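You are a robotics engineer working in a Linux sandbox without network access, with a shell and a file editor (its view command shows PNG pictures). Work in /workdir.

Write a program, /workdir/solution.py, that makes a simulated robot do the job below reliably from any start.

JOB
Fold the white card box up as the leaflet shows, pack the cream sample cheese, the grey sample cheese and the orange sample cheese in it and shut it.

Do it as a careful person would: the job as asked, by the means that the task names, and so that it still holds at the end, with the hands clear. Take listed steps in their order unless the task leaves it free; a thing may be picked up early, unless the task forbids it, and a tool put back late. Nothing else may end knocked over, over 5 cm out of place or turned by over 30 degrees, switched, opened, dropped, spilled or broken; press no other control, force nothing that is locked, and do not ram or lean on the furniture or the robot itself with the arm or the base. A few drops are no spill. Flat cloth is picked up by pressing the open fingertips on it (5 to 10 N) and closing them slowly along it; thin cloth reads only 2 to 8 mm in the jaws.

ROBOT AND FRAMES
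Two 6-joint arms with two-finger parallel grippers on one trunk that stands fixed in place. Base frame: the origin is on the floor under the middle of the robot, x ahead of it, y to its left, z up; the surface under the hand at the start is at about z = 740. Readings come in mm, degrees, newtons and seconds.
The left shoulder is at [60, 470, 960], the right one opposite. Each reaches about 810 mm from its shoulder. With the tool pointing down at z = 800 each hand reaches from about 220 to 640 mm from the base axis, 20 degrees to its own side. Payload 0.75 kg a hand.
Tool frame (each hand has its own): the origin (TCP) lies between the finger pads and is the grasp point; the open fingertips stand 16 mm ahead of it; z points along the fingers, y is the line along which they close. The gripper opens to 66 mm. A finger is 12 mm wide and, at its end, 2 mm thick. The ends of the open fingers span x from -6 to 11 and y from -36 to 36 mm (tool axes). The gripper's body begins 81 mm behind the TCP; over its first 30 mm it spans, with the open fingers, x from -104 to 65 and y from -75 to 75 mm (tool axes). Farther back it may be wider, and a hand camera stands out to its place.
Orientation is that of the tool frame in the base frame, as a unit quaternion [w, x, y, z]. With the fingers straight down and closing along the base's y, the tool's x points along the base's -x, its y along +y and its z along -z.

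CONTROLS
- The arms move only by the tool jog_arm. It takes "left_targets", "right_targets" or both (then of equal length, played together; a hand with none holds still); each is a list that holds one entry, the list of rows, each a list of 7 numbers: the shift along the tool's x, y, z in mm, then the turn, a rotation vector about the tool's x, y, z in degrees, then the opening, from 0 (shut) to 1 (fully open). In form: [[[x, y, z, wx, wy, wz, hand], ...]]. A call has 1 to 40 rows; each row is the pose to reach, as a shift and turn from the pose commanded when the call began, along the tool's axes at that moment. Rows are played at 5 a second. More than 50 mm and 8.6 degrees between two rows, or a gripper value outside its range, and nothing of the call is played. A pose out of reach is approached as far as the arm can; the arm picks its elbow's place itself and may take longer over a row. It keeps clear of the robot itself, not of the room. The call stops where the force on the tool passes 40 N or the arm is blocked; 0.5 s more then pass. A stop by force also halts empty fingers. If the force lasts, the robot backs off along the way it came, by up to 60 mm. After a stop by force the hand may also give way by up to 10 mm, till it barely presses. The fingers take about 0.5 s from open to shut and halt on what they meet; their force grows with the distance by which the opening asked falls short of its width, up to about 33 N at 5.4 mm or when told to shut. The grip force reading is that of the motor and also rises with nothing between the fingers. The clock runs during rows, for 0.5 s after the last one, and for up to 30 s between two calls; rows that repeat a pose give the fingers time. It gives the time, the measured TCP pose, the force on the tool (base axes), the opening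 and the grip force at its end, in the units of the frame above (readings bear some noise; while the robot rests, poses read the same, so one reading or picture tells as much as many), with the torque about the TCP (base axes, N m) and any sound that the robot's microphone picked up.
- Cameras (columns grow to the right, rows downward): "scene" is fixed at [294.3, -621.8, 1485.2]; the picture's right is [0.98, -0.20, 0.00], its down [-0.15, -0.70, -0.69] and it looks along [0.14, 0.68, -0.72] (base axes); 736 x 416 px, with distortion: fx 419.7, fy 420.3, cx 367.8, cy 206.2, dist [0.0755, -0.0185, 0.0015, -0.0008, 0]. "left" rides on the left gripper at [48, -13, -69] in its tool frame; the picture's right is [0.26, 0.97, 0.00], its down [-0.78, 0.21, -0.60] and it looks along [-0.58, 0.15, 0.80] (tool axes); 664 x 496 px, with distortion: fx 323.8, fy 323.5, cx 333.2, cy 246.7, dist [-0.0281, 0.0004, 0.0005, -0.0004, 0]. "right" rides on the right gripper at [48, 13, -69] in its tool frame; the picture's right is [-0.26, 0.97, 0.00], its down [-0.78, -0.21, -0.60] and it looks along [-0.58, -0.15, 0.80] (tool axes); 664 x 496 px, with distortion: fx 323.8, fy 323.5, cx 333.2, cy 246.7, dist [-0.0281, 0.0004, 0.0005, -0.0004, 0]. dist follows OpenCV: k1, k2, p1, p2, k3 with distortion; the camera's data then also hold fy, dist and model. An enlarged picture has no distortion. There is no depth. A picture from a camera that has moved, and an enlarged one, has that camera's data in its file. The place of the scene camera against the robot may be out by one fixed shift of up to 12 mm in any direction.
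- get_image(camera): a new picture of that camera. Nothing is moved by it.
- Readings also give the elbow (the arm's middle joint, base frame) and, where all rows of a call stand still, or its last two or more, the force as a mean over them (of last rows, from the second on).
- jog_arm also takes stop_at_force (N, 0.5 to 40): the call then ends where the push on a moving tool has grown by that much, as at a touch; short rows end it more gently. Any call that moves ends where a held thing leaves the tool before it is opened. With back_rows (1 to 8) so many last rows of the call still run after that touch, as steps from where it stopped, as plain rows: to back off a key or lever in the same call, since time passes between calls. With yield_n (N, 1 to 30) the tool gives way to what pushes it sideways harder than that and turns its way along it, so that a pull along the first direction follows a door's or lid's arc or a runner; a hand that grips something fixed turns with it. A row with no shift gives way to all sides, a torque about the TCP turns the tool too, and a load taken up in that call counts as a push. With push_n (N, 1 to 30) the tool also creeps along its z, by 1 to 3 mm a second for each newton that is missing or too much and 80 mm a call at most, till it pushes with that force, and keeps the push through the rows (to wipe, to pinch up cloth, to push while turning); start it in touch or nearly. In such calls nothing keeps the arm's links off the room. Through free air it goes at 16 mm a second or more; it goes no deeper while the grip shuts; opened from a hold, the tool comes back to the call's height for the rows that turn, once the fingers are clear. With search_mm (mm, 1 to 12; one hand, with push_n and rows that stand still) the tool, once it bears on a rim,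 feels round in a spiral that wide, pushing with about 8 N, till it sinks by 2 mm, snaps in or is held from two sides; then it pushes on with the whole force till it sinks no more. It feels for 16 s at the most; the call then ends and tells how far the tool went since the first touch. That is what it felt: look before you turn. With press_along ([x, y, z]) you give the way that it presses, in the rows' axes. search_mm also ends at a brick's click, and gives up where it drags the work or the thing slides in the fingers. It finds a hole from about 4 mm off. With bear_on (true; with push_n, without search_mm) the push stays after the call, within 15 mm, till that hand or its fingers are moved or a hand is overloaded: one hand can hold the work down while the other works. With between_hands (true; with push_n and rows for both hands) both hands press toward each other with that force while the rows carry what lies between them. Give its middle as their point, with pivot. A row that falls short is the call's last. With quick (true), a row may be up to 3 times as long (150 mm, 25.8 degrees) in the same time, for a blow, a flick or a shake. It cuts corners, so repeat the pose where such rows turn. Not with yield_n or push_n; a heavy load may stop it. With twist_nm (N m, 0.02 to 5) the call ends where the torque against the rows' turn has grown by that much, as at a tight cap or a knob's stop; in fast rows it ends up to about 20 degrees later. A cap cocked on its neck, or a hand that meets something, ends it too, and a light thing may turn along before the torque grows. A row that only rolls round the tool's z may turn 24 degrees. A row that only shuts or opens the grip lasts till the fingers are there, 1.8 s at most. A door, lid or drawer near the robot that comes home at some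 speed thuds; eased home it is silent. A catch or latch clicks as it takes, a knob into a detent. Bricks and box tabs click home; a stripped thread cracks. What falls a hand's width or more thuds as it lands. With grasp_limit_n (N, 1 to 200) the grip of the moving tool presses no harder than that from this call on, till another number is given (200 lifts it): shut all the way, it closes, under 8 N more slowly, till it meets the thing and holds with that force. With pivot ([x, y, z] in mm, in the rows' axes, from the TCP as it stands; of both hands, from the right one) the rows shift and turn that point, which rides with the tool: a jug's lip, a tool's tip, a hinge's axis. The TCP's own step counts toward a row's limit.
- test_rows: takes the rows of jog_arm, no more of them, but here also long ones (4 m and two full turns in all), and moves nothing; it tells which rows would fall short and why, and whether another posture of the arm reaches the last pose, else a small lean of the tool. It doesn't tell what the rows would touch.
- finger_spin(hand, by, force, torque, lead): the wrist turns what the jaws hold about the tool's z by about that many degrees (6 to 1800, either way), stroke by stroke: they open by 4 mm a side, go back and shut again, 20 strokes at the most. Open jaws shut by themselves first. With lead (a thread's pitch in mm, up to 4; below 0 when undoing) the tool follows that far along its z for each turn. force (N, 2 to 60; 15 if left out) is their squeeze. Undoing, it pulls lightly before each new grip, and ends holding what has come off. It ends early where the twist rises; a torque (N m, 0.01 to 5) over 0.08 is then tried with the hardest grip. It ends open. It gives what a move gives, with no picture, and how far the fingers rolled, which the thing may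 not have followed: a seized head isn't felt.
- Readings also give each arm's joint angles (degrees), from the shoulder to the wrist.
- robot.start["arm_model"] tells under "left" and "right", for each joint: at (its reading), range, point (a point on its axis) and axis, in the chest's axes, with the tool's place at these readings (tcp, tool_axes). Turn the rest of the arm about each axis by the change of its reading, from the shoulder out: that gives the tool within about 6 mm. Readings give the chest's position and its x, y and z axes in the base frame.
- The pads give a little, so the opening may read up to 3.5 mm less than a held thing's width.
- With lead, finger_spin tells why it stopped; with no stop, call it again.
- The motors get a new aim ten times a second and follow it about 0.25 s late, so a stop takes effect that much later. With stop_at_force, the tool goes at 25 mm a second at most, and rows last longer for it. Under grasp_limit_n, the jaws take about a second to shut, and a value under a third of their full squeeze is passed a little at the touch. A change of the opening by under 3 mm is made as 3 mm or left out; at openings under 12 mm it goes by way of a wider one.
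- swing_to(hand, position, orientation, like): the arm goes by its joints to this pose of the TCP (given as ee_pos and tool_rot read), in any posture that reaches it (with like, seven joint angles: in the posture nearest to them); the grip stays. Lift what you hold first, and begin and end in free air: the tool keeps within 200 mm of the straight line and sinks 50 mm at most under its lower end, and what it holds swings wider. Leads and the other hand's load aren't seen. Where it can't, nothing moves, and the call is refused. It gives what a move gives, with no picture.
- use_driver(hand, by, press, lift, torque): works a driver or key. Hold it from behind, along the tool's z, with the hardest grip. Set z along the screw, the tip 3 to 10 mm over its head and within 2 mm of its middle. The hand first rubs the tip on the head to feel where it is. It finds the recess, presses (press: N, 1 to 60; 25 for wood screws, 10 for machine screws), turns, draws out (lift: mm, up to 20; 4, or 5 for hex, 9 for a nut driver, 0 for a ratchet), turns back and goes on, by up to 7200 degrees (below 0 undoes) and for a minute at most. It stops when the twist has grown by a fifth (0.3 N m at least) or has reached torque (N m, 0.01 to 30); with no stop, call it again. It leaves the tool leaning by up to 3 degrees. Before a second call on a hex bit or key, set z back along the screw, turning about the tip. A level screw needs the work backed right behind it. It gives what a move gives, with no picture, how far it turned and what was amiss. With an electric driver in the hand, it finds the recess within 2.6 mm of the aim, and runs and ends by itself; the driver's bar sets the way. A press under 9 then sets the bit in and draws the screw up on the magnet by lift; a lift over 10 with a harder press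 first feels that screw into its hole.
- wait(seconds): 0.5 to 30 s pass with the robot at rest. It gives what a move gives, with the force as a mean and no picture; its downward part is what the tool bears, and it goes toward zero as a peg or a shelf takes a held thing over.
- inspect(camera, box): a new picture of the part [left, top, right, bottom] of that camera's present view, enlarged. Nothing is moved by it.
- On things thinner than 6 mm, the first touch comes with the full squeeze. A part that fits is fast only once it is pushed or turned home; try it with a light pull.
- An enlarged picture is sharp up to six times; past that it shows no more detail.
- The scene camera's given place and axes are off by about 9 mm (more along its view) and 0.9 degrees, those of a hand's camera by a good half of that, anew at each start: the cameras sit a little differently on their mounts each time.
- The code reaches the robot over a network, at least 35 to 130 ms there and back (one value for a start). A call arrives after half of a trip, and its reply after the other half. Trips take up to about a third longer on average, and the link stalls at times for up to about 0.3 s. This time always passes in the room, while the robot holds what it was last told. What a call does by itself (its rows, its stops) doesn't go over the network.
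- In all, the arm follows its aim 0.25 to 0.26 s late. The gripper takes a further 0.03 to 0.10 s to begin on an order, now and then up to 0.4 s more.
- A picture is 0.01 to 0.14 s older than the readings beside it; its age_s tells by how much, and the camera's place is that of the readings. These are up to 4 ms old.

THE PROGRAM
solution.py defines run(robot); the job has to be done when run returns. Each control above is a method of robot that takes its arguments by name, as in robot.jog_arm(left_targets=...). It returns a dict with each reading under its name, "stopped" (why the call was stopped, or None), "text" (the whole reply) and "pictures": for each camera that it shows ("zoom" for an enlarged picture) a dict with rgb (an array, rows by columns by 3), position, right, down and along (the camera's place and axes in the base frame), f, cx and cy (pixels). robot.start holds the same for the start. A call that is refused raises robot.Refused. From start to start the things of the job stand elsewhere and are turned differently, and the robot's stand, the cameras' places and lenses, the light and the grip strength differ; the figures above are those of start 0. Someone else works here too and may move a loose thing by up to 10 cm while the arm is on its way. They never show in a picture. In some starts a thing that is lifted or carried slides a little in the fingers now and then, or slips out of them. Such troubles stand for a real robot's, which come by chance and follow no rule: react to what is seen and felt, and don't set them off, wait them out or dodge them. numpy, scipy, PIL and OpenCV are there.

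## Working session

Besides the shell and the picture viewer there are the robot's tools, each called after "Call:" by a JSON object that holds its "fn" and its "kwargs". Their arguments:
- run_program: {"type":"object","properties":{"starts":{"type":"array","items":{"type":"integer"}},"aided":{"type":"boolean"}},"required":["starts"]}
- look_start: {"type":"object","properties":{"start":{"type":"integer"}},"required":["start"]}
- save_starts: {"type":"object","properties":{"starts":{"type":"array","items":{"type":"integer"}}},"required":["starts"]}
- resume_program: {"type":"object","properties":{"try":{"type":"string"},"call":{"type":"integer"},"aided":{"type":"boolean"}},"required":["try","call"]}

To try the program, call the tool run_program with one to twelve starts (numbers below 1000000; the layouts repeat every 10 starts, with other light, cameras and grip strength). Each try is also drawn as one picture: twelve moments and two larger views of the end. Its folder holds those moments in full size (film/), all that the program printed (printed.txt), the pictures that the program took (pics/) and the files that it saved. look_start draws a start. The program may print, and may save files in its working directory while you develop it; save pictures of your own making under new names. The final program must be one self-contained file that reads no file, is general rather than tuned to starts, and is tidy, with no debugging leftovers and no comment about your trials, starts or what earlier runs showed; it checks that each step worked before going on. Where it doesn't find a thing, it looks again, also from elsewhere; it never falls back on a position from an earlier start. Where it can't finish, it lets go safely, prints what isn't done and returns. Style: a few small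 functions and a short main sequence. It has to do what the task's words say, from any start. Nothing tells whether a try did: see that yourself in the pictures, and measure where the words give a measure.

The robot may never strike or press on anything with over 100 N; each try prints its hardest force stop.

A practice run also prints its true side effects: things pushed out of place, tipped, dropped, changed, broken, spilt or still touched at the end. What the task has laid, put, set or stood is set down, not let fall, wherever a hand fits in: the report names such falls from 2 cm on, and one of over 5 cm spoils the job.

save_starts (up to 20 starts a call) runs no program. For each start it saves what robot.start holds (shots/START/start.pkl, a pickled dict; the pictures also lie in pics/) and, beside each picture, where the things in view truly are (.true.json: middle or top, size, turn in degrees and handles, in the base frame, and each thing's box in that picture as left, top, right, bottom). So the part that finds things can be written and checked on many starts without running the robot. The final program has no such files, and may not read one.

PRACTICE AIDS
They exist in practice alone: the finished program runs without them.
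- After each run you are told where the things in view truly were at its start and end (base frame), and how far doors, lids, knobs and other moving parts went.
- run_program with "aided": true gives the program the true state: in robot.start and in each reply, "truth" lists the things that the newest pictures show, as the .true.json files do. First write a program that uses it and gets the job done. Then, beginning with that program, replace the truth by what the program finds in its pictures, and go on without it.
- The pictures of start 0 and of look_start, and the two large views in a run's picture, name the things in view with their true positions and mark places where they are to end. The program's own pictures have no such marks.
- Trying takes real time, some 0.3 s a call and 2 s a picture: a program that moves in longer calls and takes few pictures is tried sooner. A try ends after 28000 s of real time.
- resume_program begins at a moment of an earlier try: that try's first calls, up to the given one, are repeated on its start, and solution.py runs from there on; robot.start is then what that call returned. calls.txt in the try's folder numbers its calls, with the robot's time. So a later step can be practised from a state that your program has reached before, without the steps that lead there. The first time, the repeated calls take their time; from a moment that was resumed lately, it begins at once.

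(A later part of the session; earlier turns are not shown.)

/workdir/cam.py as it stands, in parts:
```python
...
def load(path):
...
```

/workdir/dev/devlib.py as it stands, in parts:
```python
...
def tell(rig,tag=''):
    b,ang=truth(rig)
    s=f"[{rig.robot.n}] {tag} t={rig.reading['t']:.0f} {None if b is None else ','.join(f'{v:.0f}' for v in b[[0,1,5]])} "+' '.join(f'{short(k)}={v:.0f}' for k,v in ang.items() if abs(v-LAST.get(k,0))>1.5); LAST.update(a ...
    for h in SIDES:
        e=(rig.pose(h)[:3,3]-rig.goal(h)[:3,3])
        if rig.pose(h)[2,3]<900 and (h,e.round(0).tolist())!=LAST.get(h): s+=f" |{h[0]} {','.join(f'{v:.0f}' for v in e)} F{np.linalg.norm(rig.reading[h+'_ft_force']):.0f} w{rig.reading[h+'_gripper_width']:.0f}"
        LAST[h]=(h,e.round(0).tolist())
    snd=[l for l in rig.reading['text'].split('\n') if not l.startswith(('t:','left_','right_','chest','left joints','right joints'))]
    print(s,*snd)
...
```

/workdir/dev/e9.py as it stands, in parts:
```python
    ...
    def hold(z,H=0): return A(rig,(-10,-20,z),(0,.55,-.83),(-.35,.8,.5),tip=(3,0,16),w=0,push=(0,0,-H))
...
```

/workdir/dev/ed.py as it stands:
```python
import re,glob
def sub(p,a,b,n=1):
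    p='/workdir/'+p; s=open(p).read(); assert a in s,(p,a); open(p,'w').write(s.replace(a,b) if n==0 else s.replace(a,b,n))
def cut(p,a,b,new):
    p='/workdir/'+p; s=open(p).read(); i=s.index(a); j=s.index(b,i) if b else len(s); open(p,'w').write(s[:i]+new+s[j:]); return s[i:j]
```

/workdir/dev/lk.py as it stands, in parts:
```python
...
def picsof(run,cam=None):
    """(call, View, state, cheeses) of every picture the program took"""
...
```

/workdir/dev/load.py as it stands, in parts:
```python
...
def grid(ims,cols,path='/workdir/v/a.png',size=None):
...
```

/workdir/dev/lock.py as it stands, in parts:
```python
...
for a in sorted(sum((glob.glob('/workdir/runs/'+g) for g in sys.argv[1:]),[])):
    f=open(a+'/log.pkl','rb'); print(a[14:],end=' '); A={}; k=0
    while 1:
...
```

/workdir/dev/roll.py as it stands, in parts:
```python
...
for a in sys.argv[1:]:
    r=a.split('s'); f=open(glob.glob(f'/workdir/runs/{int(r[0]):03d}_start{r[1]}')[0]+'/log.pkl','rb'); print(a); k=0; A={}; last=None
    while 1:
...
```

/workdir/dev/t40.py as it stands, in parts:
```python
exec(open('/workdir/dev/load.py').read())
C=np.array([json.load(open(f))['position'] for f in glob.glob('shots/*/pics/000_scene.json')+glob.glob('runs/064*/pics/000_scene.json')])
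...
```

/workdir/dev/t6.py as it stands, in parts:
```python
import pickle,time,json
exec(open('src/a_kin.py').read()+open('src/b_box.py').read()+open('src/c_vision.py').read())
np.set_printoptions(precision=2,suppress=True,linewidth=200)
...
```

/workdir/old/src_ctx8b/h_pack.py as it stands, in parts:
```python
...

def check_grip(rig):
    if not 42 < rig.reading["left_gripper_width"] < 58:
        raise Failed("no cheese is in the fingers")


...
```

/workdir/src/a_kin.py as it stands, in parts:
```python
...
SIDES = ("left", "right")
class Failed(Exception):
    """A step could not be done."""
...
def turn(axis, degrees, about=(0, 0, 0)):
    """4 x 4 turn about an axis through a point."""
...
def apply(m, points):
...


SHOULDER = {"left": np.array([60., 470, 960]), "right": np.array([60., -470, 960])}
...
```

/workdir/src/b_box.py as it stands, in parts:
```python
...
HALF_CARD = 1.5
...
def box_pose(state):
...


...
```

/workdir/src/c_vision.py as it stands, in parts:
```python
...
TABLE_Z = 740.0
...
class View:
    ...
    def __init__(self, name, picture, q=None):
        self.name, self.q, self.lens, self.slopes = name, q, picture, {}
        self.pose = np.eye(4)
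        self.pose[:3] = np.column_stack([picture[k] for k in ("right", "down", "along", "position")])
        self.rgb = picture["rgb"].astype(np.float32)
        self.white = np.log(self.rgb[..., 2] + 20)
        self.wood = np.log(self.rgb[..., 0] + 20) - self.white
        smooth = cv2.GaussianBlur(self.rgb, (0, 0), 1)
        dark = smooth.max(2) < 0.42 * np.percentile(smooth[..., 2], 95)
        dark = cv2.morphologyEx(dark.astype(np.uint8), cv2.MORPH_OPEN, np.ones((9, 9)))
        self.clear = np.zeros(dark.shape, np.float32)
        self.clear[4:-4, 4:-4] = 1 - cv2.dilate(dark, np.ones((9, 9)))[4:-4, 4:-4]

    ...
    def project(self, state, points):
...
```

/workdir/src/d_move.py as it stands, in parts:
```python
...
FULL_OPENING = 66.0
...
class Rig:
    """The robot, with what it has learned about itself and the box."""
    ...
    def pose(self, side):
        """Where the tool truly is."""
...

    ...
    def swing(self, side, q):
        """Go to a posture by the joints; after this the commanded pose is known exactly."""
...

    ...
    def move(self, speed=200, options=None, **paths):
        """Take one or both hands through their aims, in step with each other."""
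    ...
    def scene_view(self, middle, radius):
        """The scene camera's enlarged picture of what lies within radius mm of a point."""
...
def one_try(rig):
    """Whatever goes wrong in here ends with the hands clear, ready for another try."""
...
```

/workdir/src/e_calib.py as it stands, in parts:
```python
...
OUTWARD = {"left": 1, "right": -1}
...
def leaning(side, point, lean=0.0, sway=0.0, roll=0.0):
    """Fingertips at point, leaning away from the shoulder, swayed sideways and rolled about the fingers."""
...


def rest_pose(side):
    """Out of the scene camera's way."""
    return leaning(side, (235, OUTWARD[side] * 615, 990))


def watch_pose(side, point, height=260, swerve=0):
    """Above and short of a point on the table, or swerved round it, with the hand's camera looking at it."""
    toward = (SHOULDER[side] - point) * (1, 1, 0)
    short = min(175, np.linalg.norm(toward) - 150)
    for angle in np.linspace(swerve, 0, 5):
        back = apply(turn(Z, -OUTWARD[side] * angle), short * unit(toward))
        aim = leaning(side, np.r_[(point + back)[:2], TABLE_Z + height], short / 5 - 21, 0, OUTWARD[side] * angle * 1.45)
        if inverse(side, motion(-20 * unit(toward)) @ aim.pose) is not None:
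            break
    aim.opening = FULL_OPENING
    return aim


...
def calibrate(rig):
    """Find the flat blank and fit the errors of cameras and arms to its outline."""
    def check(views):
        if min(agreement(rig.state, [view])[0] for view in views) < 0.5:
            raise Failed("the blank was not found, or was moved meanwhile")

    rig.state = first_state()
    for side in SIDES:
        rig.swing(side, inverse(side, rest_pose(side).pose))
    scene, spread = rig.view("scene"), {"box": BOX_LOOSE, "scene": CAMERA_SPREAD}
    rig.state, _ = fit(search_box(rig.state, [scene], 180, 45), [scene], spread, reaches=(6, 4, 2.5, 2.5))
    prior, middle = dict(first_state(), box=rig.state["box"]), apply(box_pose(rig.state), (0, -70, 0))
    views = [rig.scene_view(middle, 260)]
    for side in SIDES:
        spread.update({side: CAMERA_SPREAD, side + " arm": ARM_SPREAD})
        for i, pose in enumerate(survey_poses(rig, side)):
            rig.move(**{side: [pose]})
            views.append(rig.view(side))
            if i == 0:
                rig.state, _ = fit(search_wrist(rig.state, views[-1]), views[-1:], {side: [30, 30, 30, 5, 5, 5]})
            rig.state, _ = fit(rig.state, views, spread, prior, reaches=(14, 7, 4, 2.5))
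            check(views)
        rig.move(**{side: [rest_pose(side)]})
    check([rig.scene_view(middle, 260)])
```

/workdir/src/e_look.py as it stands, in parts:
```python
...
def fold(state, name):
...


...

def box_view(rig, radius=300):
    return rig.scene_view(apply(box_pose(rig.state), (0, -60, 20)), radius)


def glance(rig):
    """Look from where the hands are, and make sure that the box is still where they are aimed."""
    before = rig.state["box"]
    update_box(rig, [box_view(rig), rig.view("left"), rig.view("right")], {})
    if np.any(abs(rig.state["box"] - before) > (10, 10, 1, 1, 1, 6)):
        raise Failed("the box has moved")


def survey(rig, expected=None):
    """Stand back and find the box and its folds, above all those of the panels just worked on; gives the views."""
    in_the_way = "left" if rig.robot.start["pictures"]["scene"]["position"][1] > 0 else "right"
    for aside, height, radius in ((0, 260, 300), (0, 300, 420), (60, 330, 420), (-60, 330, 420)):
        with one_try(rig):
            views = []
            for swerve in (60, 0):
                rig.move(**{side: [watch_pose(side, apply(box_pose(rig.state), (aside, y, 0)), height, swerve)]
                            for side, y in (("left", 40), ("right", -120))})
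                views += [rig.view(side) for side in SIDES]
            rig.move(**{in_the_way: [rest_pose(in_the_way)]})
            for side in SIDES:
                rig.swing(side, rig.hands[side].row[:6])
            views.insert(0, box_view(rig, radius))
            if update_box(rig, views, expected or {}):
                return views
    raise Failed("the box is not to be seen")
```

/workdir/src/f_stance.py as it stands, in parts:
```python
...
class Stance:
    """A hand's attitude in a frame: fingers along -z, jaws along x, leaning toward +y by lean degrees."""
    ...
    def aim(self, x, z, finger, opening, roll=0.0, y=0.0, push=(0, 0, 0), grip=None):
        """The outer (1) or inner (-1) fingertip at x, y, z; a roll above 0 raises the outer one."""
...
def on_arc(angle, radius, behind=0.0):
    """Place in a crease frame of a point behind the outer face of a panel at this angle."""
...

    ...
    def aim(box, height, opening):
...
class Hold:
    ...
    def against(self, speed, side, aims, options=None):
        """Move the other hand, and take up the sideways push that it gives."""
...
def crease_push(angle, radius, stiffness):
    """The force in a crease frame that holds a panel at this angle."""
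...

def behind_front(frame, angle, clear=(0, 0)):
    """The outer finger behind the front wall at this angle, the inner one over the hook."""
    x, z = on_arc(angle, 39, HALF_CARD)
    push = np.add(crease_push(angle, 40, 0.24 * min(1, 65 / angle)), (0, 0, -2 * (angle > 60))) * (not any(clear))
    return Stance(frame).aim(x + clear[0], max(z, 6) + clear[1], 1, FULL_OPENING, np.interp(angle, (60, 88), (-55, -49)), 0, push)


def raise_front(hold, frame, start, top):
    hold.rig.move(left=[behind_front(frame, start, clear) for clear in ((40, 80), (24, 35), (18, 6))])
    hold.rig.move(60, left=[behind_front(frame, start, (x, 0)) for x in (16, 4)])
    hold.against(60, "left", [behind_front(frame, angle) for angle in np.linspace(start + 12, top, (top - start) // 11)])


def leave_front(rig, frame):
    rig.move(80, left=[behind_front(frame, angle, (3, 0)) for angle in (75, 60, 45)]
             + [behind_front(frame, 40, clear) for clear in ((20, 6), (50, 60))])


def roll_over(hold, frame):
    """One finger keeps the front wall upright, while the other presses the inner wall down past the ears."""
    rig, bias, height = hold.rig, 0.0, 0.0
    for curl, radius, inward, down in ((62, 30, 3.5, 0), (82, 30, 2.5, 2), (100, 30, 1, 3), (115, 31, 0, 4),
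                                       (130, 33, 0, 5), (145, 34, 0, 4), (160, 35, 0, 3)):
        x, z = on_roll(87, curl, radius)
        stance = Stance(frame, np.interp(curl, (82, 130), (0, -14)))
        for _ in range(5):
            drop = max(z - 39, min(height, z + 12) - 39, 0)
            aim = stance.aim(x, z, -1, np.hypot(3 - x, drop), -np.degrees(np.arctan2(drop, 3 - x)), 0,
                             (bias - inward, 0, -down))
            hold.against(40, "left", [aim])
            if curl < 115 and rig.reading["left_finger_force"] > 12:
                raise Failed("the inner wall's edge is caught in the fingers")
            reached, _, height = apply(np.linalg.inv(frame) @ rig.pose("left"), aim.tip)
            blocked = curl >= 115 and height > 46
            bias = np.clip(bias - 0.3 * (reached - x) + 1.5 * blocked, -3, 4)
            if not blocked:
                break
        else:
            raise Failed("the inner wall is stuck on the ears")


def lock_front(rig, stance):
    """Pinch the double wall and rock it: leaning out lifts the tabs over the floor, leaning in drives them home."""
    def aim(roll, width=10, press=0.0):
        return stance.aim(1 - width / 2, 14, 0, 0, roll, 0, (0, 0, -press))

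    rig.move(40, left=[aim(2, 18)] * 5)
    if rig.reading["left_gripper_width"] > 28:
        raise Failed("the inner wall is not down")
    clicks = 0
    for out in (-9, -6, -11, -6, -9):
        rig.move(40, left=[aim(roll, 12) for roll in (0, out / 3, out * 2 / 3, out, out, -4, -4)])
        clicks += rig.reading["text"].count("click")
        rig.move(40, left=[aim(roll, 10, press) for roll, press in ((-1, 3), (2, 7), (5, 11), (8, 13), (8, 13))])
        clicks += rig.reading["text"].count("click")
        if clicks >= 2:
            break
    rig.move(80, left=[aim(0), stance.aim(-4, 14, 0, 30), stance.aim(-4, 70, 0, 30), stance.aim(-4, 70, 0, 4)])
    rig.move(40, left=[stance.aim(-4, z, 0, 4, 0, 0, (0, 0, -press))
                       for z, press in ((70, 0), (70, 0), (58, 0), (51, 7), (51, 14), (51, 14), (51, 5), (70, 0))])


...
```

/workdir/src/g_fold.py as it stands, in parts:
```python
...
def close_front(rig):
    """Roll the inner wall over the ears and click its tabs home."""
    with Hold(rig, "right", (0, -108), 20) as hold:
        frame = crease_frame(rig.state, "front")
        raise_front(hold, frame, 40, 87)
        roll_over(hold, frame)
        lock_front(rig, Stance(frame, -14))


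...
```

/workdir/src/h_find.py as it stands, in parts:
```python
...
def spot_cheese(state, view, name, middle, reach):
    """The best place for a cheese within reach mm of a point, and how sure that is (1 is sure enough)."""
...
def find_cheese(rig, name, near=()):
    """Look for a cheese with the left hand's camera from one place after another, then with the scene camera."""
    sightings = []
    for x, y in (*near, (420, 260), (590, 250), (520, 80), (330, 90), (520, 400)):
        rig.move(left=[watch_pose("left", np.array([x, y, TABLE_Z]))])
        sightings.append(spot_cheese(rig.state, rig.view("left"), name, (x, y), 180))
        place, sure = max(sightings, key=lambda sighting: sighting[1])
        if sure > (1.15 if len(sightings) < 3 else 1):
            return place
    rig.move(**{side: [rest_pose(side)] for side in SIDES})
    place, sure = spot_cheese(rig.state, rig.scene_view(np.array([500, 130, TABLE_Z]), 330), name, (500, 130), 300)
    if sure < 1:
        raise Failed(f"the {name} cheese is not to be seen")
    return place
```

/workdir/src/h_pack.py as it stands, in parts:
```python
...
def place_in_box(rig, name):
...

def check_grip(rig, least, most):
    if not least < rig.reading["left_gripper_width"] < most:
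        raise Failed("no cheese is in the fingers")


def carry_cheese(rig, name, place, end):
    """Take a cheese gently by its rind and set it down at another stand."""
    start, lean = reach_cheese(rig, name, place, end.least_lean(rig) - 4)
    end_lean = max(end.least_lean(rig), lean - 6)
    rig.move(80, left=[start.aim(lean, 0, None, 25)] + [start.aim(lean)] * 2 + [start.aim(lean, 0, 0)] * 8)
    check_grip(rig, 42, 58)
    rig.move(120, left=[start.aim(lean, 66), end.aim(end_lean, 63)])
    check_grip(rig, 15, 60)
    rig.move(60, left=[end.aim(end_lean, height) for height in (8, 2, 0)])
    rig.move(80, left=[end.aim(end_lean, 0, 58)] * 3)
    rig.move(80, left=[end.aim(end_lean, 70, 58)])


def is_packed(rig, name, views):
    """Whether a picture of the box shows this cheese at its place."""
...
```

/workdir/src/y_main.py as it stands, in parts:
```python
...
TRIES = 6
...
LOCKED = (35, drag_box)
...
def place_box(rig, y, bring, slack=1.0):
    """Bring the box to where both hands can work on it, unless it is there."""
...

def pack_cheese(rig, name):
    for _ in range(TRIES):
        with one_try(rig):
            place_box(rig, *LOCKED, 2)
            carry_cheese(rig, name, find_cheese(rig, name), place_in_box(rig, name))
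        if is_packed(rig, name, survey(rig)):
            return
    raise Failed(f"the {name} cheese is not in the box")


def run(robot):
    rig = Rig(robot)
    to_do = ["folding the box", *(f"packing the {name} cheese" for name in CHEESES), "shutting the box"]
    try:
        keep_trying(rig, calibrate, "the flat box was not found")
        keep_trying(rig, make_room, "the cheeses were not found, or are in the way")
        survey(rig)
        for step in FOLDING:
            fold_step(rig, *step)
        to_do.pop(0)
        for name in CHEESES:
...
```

```bash
cd /workdir && python3 - <<'E'
exec(open('dev/ed.py').read())
sub('src/c_vision.py','smooth.max(2) < 0.42 * np','smooth.max(2) < (0.52 if q is None else 0.42) * np')
E
cat > dev/ch.py <<'E'
#!/usr/bin/env python3
"""ch.py RUNsSTART n0 n1: left hand and cheeses"""
exec(open('/workdir/dev/load.py').read())
r=sys.argv[1].split('s'); f=open(glob.glob(f'/workdir/runs/{int(r[0]):03d}_start{r[1]}')[0]+'/log.pkl','rb'); last={}
while 1:
    try: n,v=pickle.load(f)
    except EOFError: break
    d=pickle.loads(v); r=d['reading']; T=r.get('truth') or []; R=Rig.__new__(Rig); R.state=d['state']; R.reading=r
    c={t['name'].split()[0]:(*np.round(t['centre']).astype(int).tolist(),round(t.get('tilt',0))) for t in T if 'cheese' in t['name']}
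    s={k:v for k,v in c.items() if k not in last or abs(np.subtract(v,last[k])).max()>1}; last.update(s)
    if int(sys.argv[2])<=n<=int(sys.argv[3]): print(n,'t%.0f'%r['t'],apply(R.pose('left'),(2.5,0,9)).round().astype(int),'w%.1f f%.1f'%(r['left_gripper_width'],r['left_finger_force']),s or '',*[l[:150] for l in r['text'].split('\n') if not l.startswith(('t:','left_','right_','chest','left joints','right joints'))])
E
python3 dev/ch.py 64s23 549 580; echo; python3 dev/ch.py 64s29 560 592
```

```text
549 t1131 [ 280  209 1010] w63.8 f0.1 
550 t1139 [ 266  350 1012] w63.8 f0.0 
552 t1142 [472 234 813] w63.8 f0.0 
554 t1146 [476 231 759] w50.2 f3.6 {'grey': (470, 232, 758, 0)}
555 t1149 [433  28 822] w31.0 f0.1 {'grey': (428, 31, 761, 180)} stopped in row 13 (left hand): the held thing left the tool; the commanded pose is now the measured one
556 t1151 [427   6 758] w0.0 f20.8 {'grey': (425, 34, 769, 114)}
557 t1153 [427   7 758] w58.0 f0.0 {'grey': (424, 65, 769, 113)}
558 t1155 [427   5 830] w58.0 f0.1 {'grey': (424, 68, 769, 118)}
559 t1160 [ 450  238 1010] w64.0 f0.1 
562 t1163 [ 283  209 1013] w64.0 f0.1 
565 t1167 [ 282  209 1012] w64.0 f0.0 
568 t1168 [ 282  209 1012] w64.0 f0.0 
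569 t1177 [ 266  348 1012] w64.0 f0.1 
571 t1178 [ 425  319 1006] w64.0 f0.0 
573 t1180 [ 384  195 1007] w64.0 f0.0 
575 t1182 [ 226  236 1011] w64.0 f0.0 
577 t1184 [ 345  427 1007] w64.0 f0.1 
579 t1187 [234 615 996] w64.0 f0.0 

560 t1104 [ 282  207 1010] w64.2 f0.0 
561 t1106 [ 266  349 1012] w64.2 f0.1 
563 t1109 [401 253 814] w64.2 f0.0 
565 t1113 [405 249 759] w50.0 f3.3 
567 t1118 [431   7 819] w0.0 f16.1 {'grey': (392, 236, 758, 0)}
567 t1118 [431   7 819] w0.0 f16.1 
571 t1123 [418  22 941] w30.0 f0.1 
573 t1129 [ 453  237 1010] w66.0 f0.2 
576 t1132 [ 284  207 1011] w66.0 f0.0 
579 t1136 [ 284  207 1011] w66.0 f0.1 
582 t1138 [ 282  207 1010] w66.0 f0.1 
583 t1140 [ 265  348 1010] w66.0 f0.1 
585 t1142 [388 239 812] w66.0 f0.0 
587 t1147 [391 237 759] w49.9 f3.2 
588 t1150 [432   8 822] w49.8 f2.7 {'grey': (435, 9, 821, 2)}
589 t1152 [434   7 762] w49.8 f3.1 {'grey': (437, 8, 761, 0)}
590 t1154 [434   8 762] w57.8 f0.1 
591 t1156 [434   6 831] w57.8 f0.0 
592 t1161 [ 454  237 1009] w63.8 f0.1 
```

View /workdir/runs/064_start23/film.png

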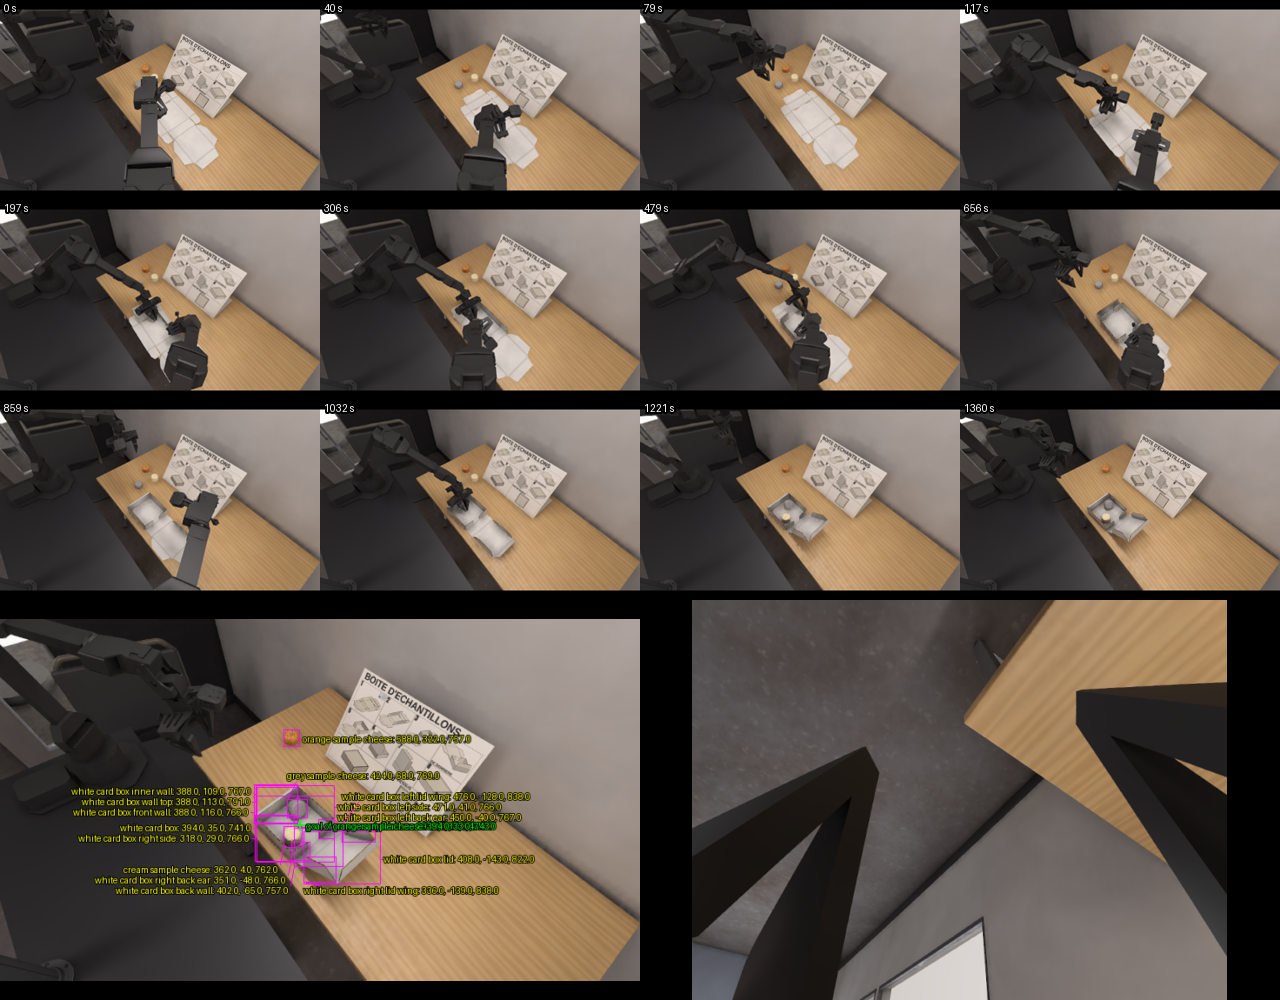

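```bash
cd /workdir && python3 dev/ch.py 64s22 556 606; echo; python3 dev/ch.py 64s27 535 600; python3 dev/roll.py 64s21
```

```text
556 t1183 [ 268  349 1007] w64.0 f0.0 
558 t1186 [599 262 809] w64.0 f0.2 
560 t1187 [610 258 809] w64.0 f0.0 
562 t1188 [613 258 862] w64.0 f0.1 
563 t1190 [ 451  322 1011] w64.0 f0.1 
565 t1192 [607 261 810] w64.0 f0.0 
567 t1193 [610 259 863] w64.0 f0.1 
568 t1195 [ 446  322 1011] w64.0 f0.1 
570 t1197 [608 261 810] w64.0 f0.1 
572 t1198 [611 257 809] w64.0 f0.1 
574 t1200 [611 256 861] w64.0 f0.1 
575 t1201 [ 452  317 1010] w64.0 f0.1 
577 t1204 [607 260 811] w64.0 f0.1 
579 t1205 [610 260 864] w64.0 f0.1 
580 t1206 [ 448  322 1010] w64.0 f0.0 
586 t1214 [ 455  236 1006] w64.0 f0.0 
589 t1217 [ 284  206 1011] w64.0 f0.0 
592 t1220 [234 616 996] w64.0 f0.0 
595 t1222 [233 616 997] w64.0 f0.0 
596 t1231 [ 268  349 1006] w64.0 f0.1 
598 t1234 [600 262 810] w64.0 f0.0 
600 t1235 [611 259 811] w64.0 f0.0 
602 t1239 [615 257 757] w50.4 f5.7 
603 t1243 [398  56 827] w50.4 f5.3 {'orange': (390, 61, 828, 1)}
604 t1245 [398  57 759] w50.4 f5.0 {'orange': (389, 62, 761, 1)}
605 t1246 [398  57 759] w58.4 f0.0 
606 t1248 [399  55 834] w58.4 f0.0 

535 t1138 [ 266  349 1012] w64.0 f0.0 
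537 t1141 [586 307 814] w64.0 f0.1 
539 t1143 [587 307 867] w64.0 f0.1 
540 t1144 [ 423  358 1010] w64.0 f0.1 
542 t1147 [586 310 810] w64.0 f0.0 
544 t1148 [589 309 867] w64.0 f0.0 
545 t1150 [ 422  359 1010] w64.0 f0.0 
547 t1152 [586 308 811] w64.0 f0.1 
549 t1153 [585 308 867] w64.0 f0.0 
550 t1155 [ 423  358 1007] w64.0 f0.2 
552 t1158 [588 308 811] w64.0 f0.1 
554 t1159 [589 307 864] w64.0 f0.1 
555 t1161 [ 422  358 1012] w64.0 f0.1 
557 t1163 [586 308 812] w64.0 f0.0 
559 t1164 [587 308 866] w64.0 f0.1 
560 t1166 [ 421  358 1012] w64.0 f0.1 
562 t1168 [583 308 810] w64.0 f0.0 
564 t1170 [587 307 864] w64.0 f0.1 
565 t1171 [ 418  359 1012] w64.0 f0.1 
571 t1180 [ 455  240 1007] w64.0 f0.0 
574 t1184 [ 286  209 1013] w64.0 f0.1 
577 t1187 [ 285  209 1013] w64.0 f0.1 
580 t1189 [ 285  209 1012] w64.0 f0.0 
581 t1196 [ 268  349 1012] w64.0 f0.0 
583 t1199 [589 303 812] w64.0 f0.0 
585 t1201 [589 304 866] w64.0 f0.1 
586 t1202 [ 423  357 1011] w64.0 f0.0 
588 t1205 [587 309 810] w64.0 f0.0 
590 t1206 [589 308 867] w64.0 f0.1 
591 t1208 [ 420  359 1013] w64.0 f0.0 
593 t1210 [581 311 813] w64.0 f0.0 
595 t1215 [594 307 758] w49.6 f5.8 {'orange': (585, 311, 757, 0)}
596 t1219 [400  59 822] w49.6 f5.8 {'orange': (395, 64, 822, 0)}
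597 t1221 [400  59 760] w49.6 f5.8 {'orange': (394, 64, 760, 1)}
598 t1222 [399  59 759] w57.6 f0.0 
599 t1224 [401  58 834] w57.6 f0.1 
600 t1229 [ 454  238 1008] w63.6 f0.2 
64s21
318 w64/66 f0 tips 0,76,78 1,114,24 e 0,-2,-1 F -8,7,4 front=48 rim=49 inner=8 fe+=85 fe-=84
319 w66/66 f7 tips -2,41,85 -3,86,34 e -2,1,-5 F -10,13,4 front=86 rim=37 inner=7 fe+=90 fe-=89
320 w61/44 f29 tips -1,47,80 -1,90,34 e -1,-2,3 F -6,14,10 front=80 rim=41 inner=13 fe+=87 fe-=87
322 w66/66 f0 tips -13,71,202 -12,119,154 e -2,2,1 F 10,-9,-3 front=80 rim=56 inner=10 fe+=87 fe-=84
361 w66/66 f1 tips 3,79,77 2,118,22 e 2,2,-3 F -6,6,4 front=59 rim=62 inner=11 fe+=85 fe-=83
362 w66/66 f0 tips -4,43,82 -4,88,31 e -4,2,-8 F -10,15,5 front=82 rim=52 inner=10 fe+=88 fe-=88
363 w56/44 f29 tips 2,58,66 2,98,25 e 2,8,-9 F -8,19,6 front=57 rim=76 inner=21 fe+=85 fe-=84
365 w66/66 f0 tips -7,77,192 -7,125,144 e -0,2,1 F 8,-8,-5 front=57 rim=56 inner=9 fe+=85 fe-=84
404 w66/66 f0 tips -1,77,77 -1,117,22 e -1,0,-2 F -7,6,4 front=44 rim=56 inner=11 fe+=85 fe-=83
405 w66/66 f1 tips -5,40,85 -5,85,34 e -5,-1,-5 F -9,11,4 front=87 rim=53 inner=10 fe+=93 fe-=92
406 w44/44 f0 tips -3,50,71 -3,82,37 e -3,-4,-0 F -6,10,4 front=91 rim=55 inner=10 fe+=100 fe-=98
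407 w47/48 f1 tips -3,47,59 -2,83,26 e -3,-2,-0 F -9,11,8 front=91 rim=58 inner=22 fe+=99 fe-=99
408 w42/42 f0 tips 3,50,43 3,88,23 e -5,2,-5 F -7,8,4 front=88 rim=91 inner=19 fe+=91 fe-=91
409 w36/37 f1 tips 6,50,37 6,88,34 e -2,2,-3 F -8,10,4 front=88 rim=97 inner=24 fe+=90 fe-=90
410 w36/35 f0 tips 6,51,31 6,88,31 e -2,1,-2 F -7,11,6 front=88 rim=97 inner=34 fe+=90 fe-=90
```

```bash
cd /workdir && python3 - <<'E'
exec(open('dev/ed.py').read())
cut('src/f_stance.py','def behind_front(','def leave_front','''def behind_front(frame, angle, clear=(0, 0)):
    """The outer finger high behind the front wall at this angle, so that the hook can pass under the inner one."""
    x, z = on_arc(angle, np.interp(angle, (30, 60), (39, 45)), HALF_CARD)
    push = np.add(crease_push(angle, 40, 0.24 * min(1, 65 / angle)), (0, 0, -2 * (angle > 60))) * (not any(clear))
    roll = np.interp(angle, (20, 45), (-55, -49))
    return Stance(frame).aim(x + clear[0], max(z, 6) + clear[1], 1, FULL_OPENING, roll, 0, push)


def raise_front(hold, frame, start, top):
    gap = np.interp(start, (10, 45), (16, 10))
    hold.rig.move(left=[behind_front(frame, start, (gap + x, z)) for x, z in ((24, 80), (8, 35), (2, 6))])
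    hold.rig.move(60, left=[behind_front(frame, start, (x, 0)) for x in (gap, 4)])
    angles = np.linspace(start + 12, top, int(top - start) // 11)
    hold.against(60, "left", [behind_front(frame, angle) for angle in angles])


''')
sub('src/g_fold.py','raise_front(hold, frame, 40, 87)','raise_front(hold, frame, min(fold(rig.state, "front") - 5, 48), 87)')
sub('src/h_pack.py','''def check_grip(rig, least, most):
    if not least < rig.reading["left_gripper_width"] < most:''','''def check_grip(rig):
    if rig.reading["stopped"] or not 40 < rig.reading["left_gripper_width"] < 58:''')
sub('src/h_pack.py','check_grip(rig, 42, 58)','check_grip(rig)')
sub('src/h_pack.py','check_grip(rig, 15, 60)','check_grip(rig)')
cut('src/e_calib.py','def rest_pose','def watch_pose','''def rest_pose(side, outward=40):
    """Beside the table, turned outward by so many degrees."""
    return leaning(side, SHOULDER[side] + apply(turn(Z, OUTWARD[side] * outward), (230, 0, 30)))


def overview(rig, middle, radius):
    """The scene camera's picture of the table, with the arm on that camera's side turned out of its sight."""
    side = "left" if rig.robot.start["pictures"]["scene"]["position"][1] > 0 else "right"
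    rig.move(300, **{side: [rest_pose(side, outward) for outward in (40, 75, 110)]})
    view = rig.scene_view(middle, radius)
    rig.move(300, **{side: [rest_pose(side, outward) for outward in (75, 40)]})
    return view


''')
sub('src/e_calib.py','scene, spread = rig.view("scene"),','scene, spread = overview(rig, rig.state["box"][:3], 520),')
sub('src/e_calib.py','views = [rig.scene_view(middle, 260)]','views = [overview(rig, middle, 260)]')
sub('src/e_calib.py','check([rig.scene_view(middle, 260)])','check([overview(rig, middle, 260)])')
cut('src/e_look.py','def box_view','def glance','''def box_middle(state):
    return apply(box_pose(state), (0, -60, 20))


''')
sub('src/e_look.py','[box_view(rig), rig.view','[rig.scene_view(box_middle(rig.state), 300), rig.view')
sub('src/e_look.py','''    in_the_way = "left" if rig.robot.start["pictures"]["scene"]["position"][1] > 0 else "right"
''','')
sub('src/e_look.py','''            rig.move(**{in_the_way: [rest_pose(in_the_way)]})
            for side in SIDES:
                rig.swing(side, rig.hands[side].row[:6])
            views.insert(0, box_view(rig, radius))
''','''            views.insert(0, overview(rig, box_middle(rig.state), radius))
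            for side in SIDES:
                rig.swing(side, rig.hands[side].row[:6])
''')
sub('src/h_find.py','rig.scene_view(np.array([500, 130, TABLE_Z]), 330)','overview(rig, np.array([500, 130, TABLE_Z]), 330)')
cut('src/y_main.py','def pack_cheese','def run(','''def pack_cheese(rig, name):
    """A cheese that has slipped from the fingers is picked up and set down anew, wherever it fell."""
    for _ in range(TRIES):
        set_down = False
        with one_try(rig):
            place_box(rig, *LOCKED, 2)
            carry_cheese(rig, name, find_cheese(rig, name), place_in_box(rig, name))
            set_down = True
        if is_packed(rig, name, survey(rig)) and set_down:
            return
    raise Failed(f"the {name} cheese is not in the box")


''')
E
cat > dev/t42.py <<'E'
exec(open('/workdir/dev/lk.py').read())
ims=[]
for r,ns in (('064_start22',(559,561,601)),('064_start27',(538,543,594))):
    for n,mk,st,tc in picsof('runs/'+r,'left'):
        if n in ns:
            v=mk(); c=np.array(tc['orange']); p,s=spot_cheese(st,v,'orange',c,108); p2,s2=spot_cheese(st,v,'orange',c,12); print(r,n,c,p,'%.2f'%s,p2,'%.2f'%s2)
            im=v.lens['rgb'][...,::-1].copy(); im[v.clear<.5,0]=160
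            for h in (8,18,28,36):
                for q in v.project(st,np.array([p2+(22*np.cos(a),22*np.sin(a),h) for a in np.arange(0,6.3,.3)])): cv2.circle(im,tuple(q.astype(int)),1,(0,255,0) if h==36 else (255,255,255),-1)
            ims.append(im)
grid(ims,3,size=(520,390))
E
python3 dev/t42.py
```

```text
064_start22 559 [605. 263. 757.] [615. 257. 740.] 1.33 [615. 257. 740.] 1.33
064_start22 561 [605. 263. 757.] [623. 244. 740.] 0.58 [613. 256. 740.] 0.87
064_start22 601 [605. 263. 757.] [620. 247. 740.] 0.74 [613. 257. 740.] 0.80
064_start27 538 [584. 308. 757.] [595. 301. 740.] 0.86 [595. 301. 740.] 0.86
064_start27 543 [584. 308. 757.] [594. 301. 740.] 0.91 [594. 301. 740.] 0.91
064_start27 594 [584. 308. 757.] [592. 305. 740.] 1.40 [592. 305. 740.] 1.40
```

View /workdir/v/a.png

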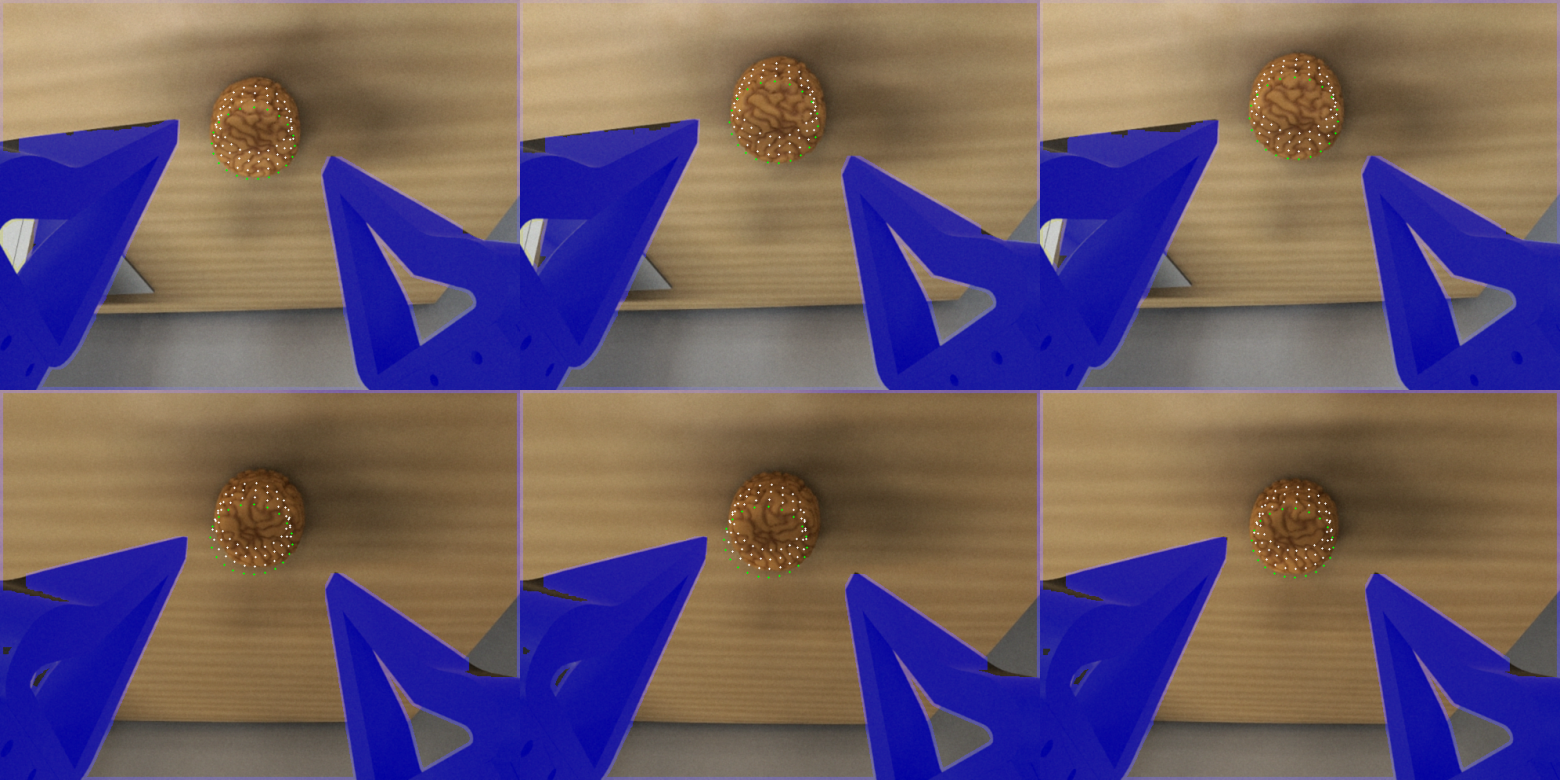

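```bash
cd /workdir && wc -l src/*.py && cat src/h_find.py && cat dev/t42.py && cat dev/lk.py
```

```text
   90 src/a_kin.py
  110 src/b_box.py
  171 src/c_vision.py
  209 src/d_move.py
   84 src/e_calib.py
   92 src/e_look.py
  286 src/f_stance.py
   90 src/g_fold.py
   50 src/h_find.py
   93 src/h_pack.py
   75 src/i_shut.py
   86 src/y_main.py
 1436 total


# ---------------------------------------------------------------- finding the cheeses

# Colour of each top against the table (log of red over blue, log of green), and the score that proves a cheese.
CHEESES = {"cream": (-0.23, 0.33), "grey": (-0.44, 0.03), "orange": (0.37, -0.08)}
SURE = {"cream": 0.45, "grey": 0.69, "orange": 0.45}
CHEESE_MIDDLE = 18.0


def cheese_score(state, view, name, places, gap):
    """For each place, how well the top has a cheese's colour, times the share of its outline that stands out."""
    sight = unit_rows(places - view.camera(state)[:3, 3])[:, None]
    across, angles = unit_rows(np.cross(sight, X)), np.radians(np.arange(0, 360, 12))[:, None]
    out = np.cos(angles) * across + np.sin(angles) * np.cross(sight, across)
    ring = unit_rows(out * (1, 1, 0))
    rim = places[:, None] + 18 * ring + 10 * np.sign(out) * Z + 8 * out
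    colour = cv2.GaussianBlur(np.dstack([view.wood, np.log(view.rgb[..., 1] + 20)]), (0, 0), 1.2)
    colour -= np.median(colour[view.wood > 0.35], 0) + CHEESES[name]
    pixels = [view.project(state, p) for p in (places[:, None] + 9 * ring + 18 * Z, rim - gap * out, rim + gap * out)]
    top, inner, outer = (sample(colour, p) for p in pixels)
    like = np.exp(-((np.median(top, 1) / (0.15, 0.26)) ** 2).sum(1) ** 2)
    contrast = np.tanh(np.linalg.norm((inner - outer) * (1, 0.4), axis=2) / 0.17) * np.exp(-(inner[..., 0] / 0.3) ** 2)
    seen = sample(view.clear, pixels[1]) * sample(view.clear, pixels[2])
    return like * (contrast * seen * (inner[..., 1] > -1.2)).sum(1) / np.maximum(seen.sum(1), 0.7 * len(angles))


def spot_cheese(state, view, name, middle, reach):
    """The best place for a cheese within reach mm of a point, and how sure that is (1 is sure enough)."""
    for reach, step, gap in ((reach, 6, 6), (6, 1, 2)):
        steps = np.arange(-reach, reach + 0.1, step)
        places = np.array([(middle[0] + x, middle[1] + y, TABLE_Z + CHEESE_MIDDLE) for x in steps for y in steps])
        middle = places[cheese_score(state, view, name, places, gap).argmax()]
    return middle - CHEESE_MIDDLE * Z, cheese_score(state, view, name, middle[None], 4)[0] / SURE[name]


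def find_cheese(rig, name, near=()):
    """Look for a cheese with the left hand's camera from one place after another, then with the scene camera."""
    sightings = []
    for x, y in (*near, (420, 260), (590, 250), (520, 80), (330, 90), (520, 400)):
        rig.move(left=[watch_pose("left", np.array([x, y, TABLE_Z]))])
        sightings.append(spot_cheese(rig.state, rig.view("left"), name, (x, y), 180))
        place, sure = max(sightings, key=lambda sighting: sighting[1])
        if sure > (1.15 if len(sightings) < 3 else 1):
            return place
    rig.move(**{side: [rest_pose(side)] for side in SIDES})
    place, sure = spot_cheese(rig.state, overview(rig, np.array([500, 130, TABLE_Z]), 330), name, (500, 130), 300)
    if sure < 1:
        raise Failed(f"the {name} cheese is not to be seen")
    return place
exec(open('/workdir/dev/lk.py').read())
ims=[]
for r,ns in (('064_start22',(559,561,601)),('064_start27',(538,543,594))):
    for n,mk,st,tc in picsof('runs/'+r,'left'):
        if n in ns:
            v=mk(); c=np.array(tc['orange']); p,s=spot_cheese(st,v,'orange',c,108); p2,s2=spot_cheese(st,v,'orange',c,12); print(r,n,c,p,'%.2f'%s,p2,'%.2f'%s2)
            im=v.lens['rgb'][...,::-1].copy(); im[v.clear<.5,0]=160
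            for h in (8,18,28,36):
                for q in v.project(st,np.array([p2+(22*np.cos(a),22*np.sin(a),h) for a in np.arange(0,6.3,.3)])): cv2.circle(im,tuple(q.astype(int)),1,(0,255,0) if h==36 else (255,255,255),-1)
            ims.append(im)
grid(ims,3,size=(520,390))
exec(open('/workdir/dev/load.py').read())
def unv(vs): return [View(n,{k:(cv2.imdecode(x,1) if k=='rgb' else x) for k,x in l.items()},q) for n,l,q in vs]
def loadlook(f):
    vs,st,ex,tb,tf,tc=pickle.load(open(f,'rb'))[:6]; true=with_folds(st,tf); true['box']=st['box'].copy(); true['box'][[0,1,5]]=tb
    return unv(vs),st,ex,true,tc
def over(v,st,col=(0,0,255),im=None,crop=True):
    im=v.lens['rgb'][...,::-1].copy() if im is None else im
    if st is not None:
        for p in v.edges(st)[2]: 
            if abs(p).max()<3000: cv2.circle(im,tuple((p*16).astype(int)),8,col,-1,16,4)
    return im
def loadl(f):
    vs,st,ex,tb,tf,tc,after=pickle.load(open(f,'rb')); true=with_folds(st,tf); true['box']=st['box'].copy(); true['box'][[0,1,5]]=tb
    return unv(vs),st,ex,true,tc,after
def picsof(run,cam=None):
    """(call, View, state, cheeses) of every picture the program took"""
    calls=[int(l.split()[0]) for l in open(run+'/calls.txt') if l.split()[-1] in('get_image','inspect')]
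    fs=[f for f in sorted(glob.glob(run+'/pics/*.png'),key=lambda f:int(f.split('/')[-1].split('_')[0])) if '/000_' not in f]
    assert len(fs)==len(calls),(len(fs),len(calls))
    L=[]; f=open(run+'/log.pkl','rb')
    while 1:
        try: L.append(pickle.load(f))
        except EOFError: break
    for n,f in zip(calls,fs):
        name=f.split('_')[-1][:-4].replace('zoom','scene')
        if cam and name!=cam: continue
        prev=[v for m,v in L if m<n]
        if not prev: continue
        d=pickle.loads(prev[-1]); j=json.load(open(f[:-4]+'.json')); j={k:(np.array(v) if isinstance(v,list) else v) for k,v in j.items()}
        tc=dict(d.get('tc',{})); tc.update({t['name'].split()[0]:t['centre'] for t in d['reading'].get('truth') or [] if 'cheese' in t['name']})
        yield n,(lambda f=f,j=j,d=d,name=name: View(name,dict(j,rgb=cv2.imread(f)[...,::-1]),np.delete(d['reading'][name+'_joint angles'],2) if name in SIDES else None)),d['state'],tc
```

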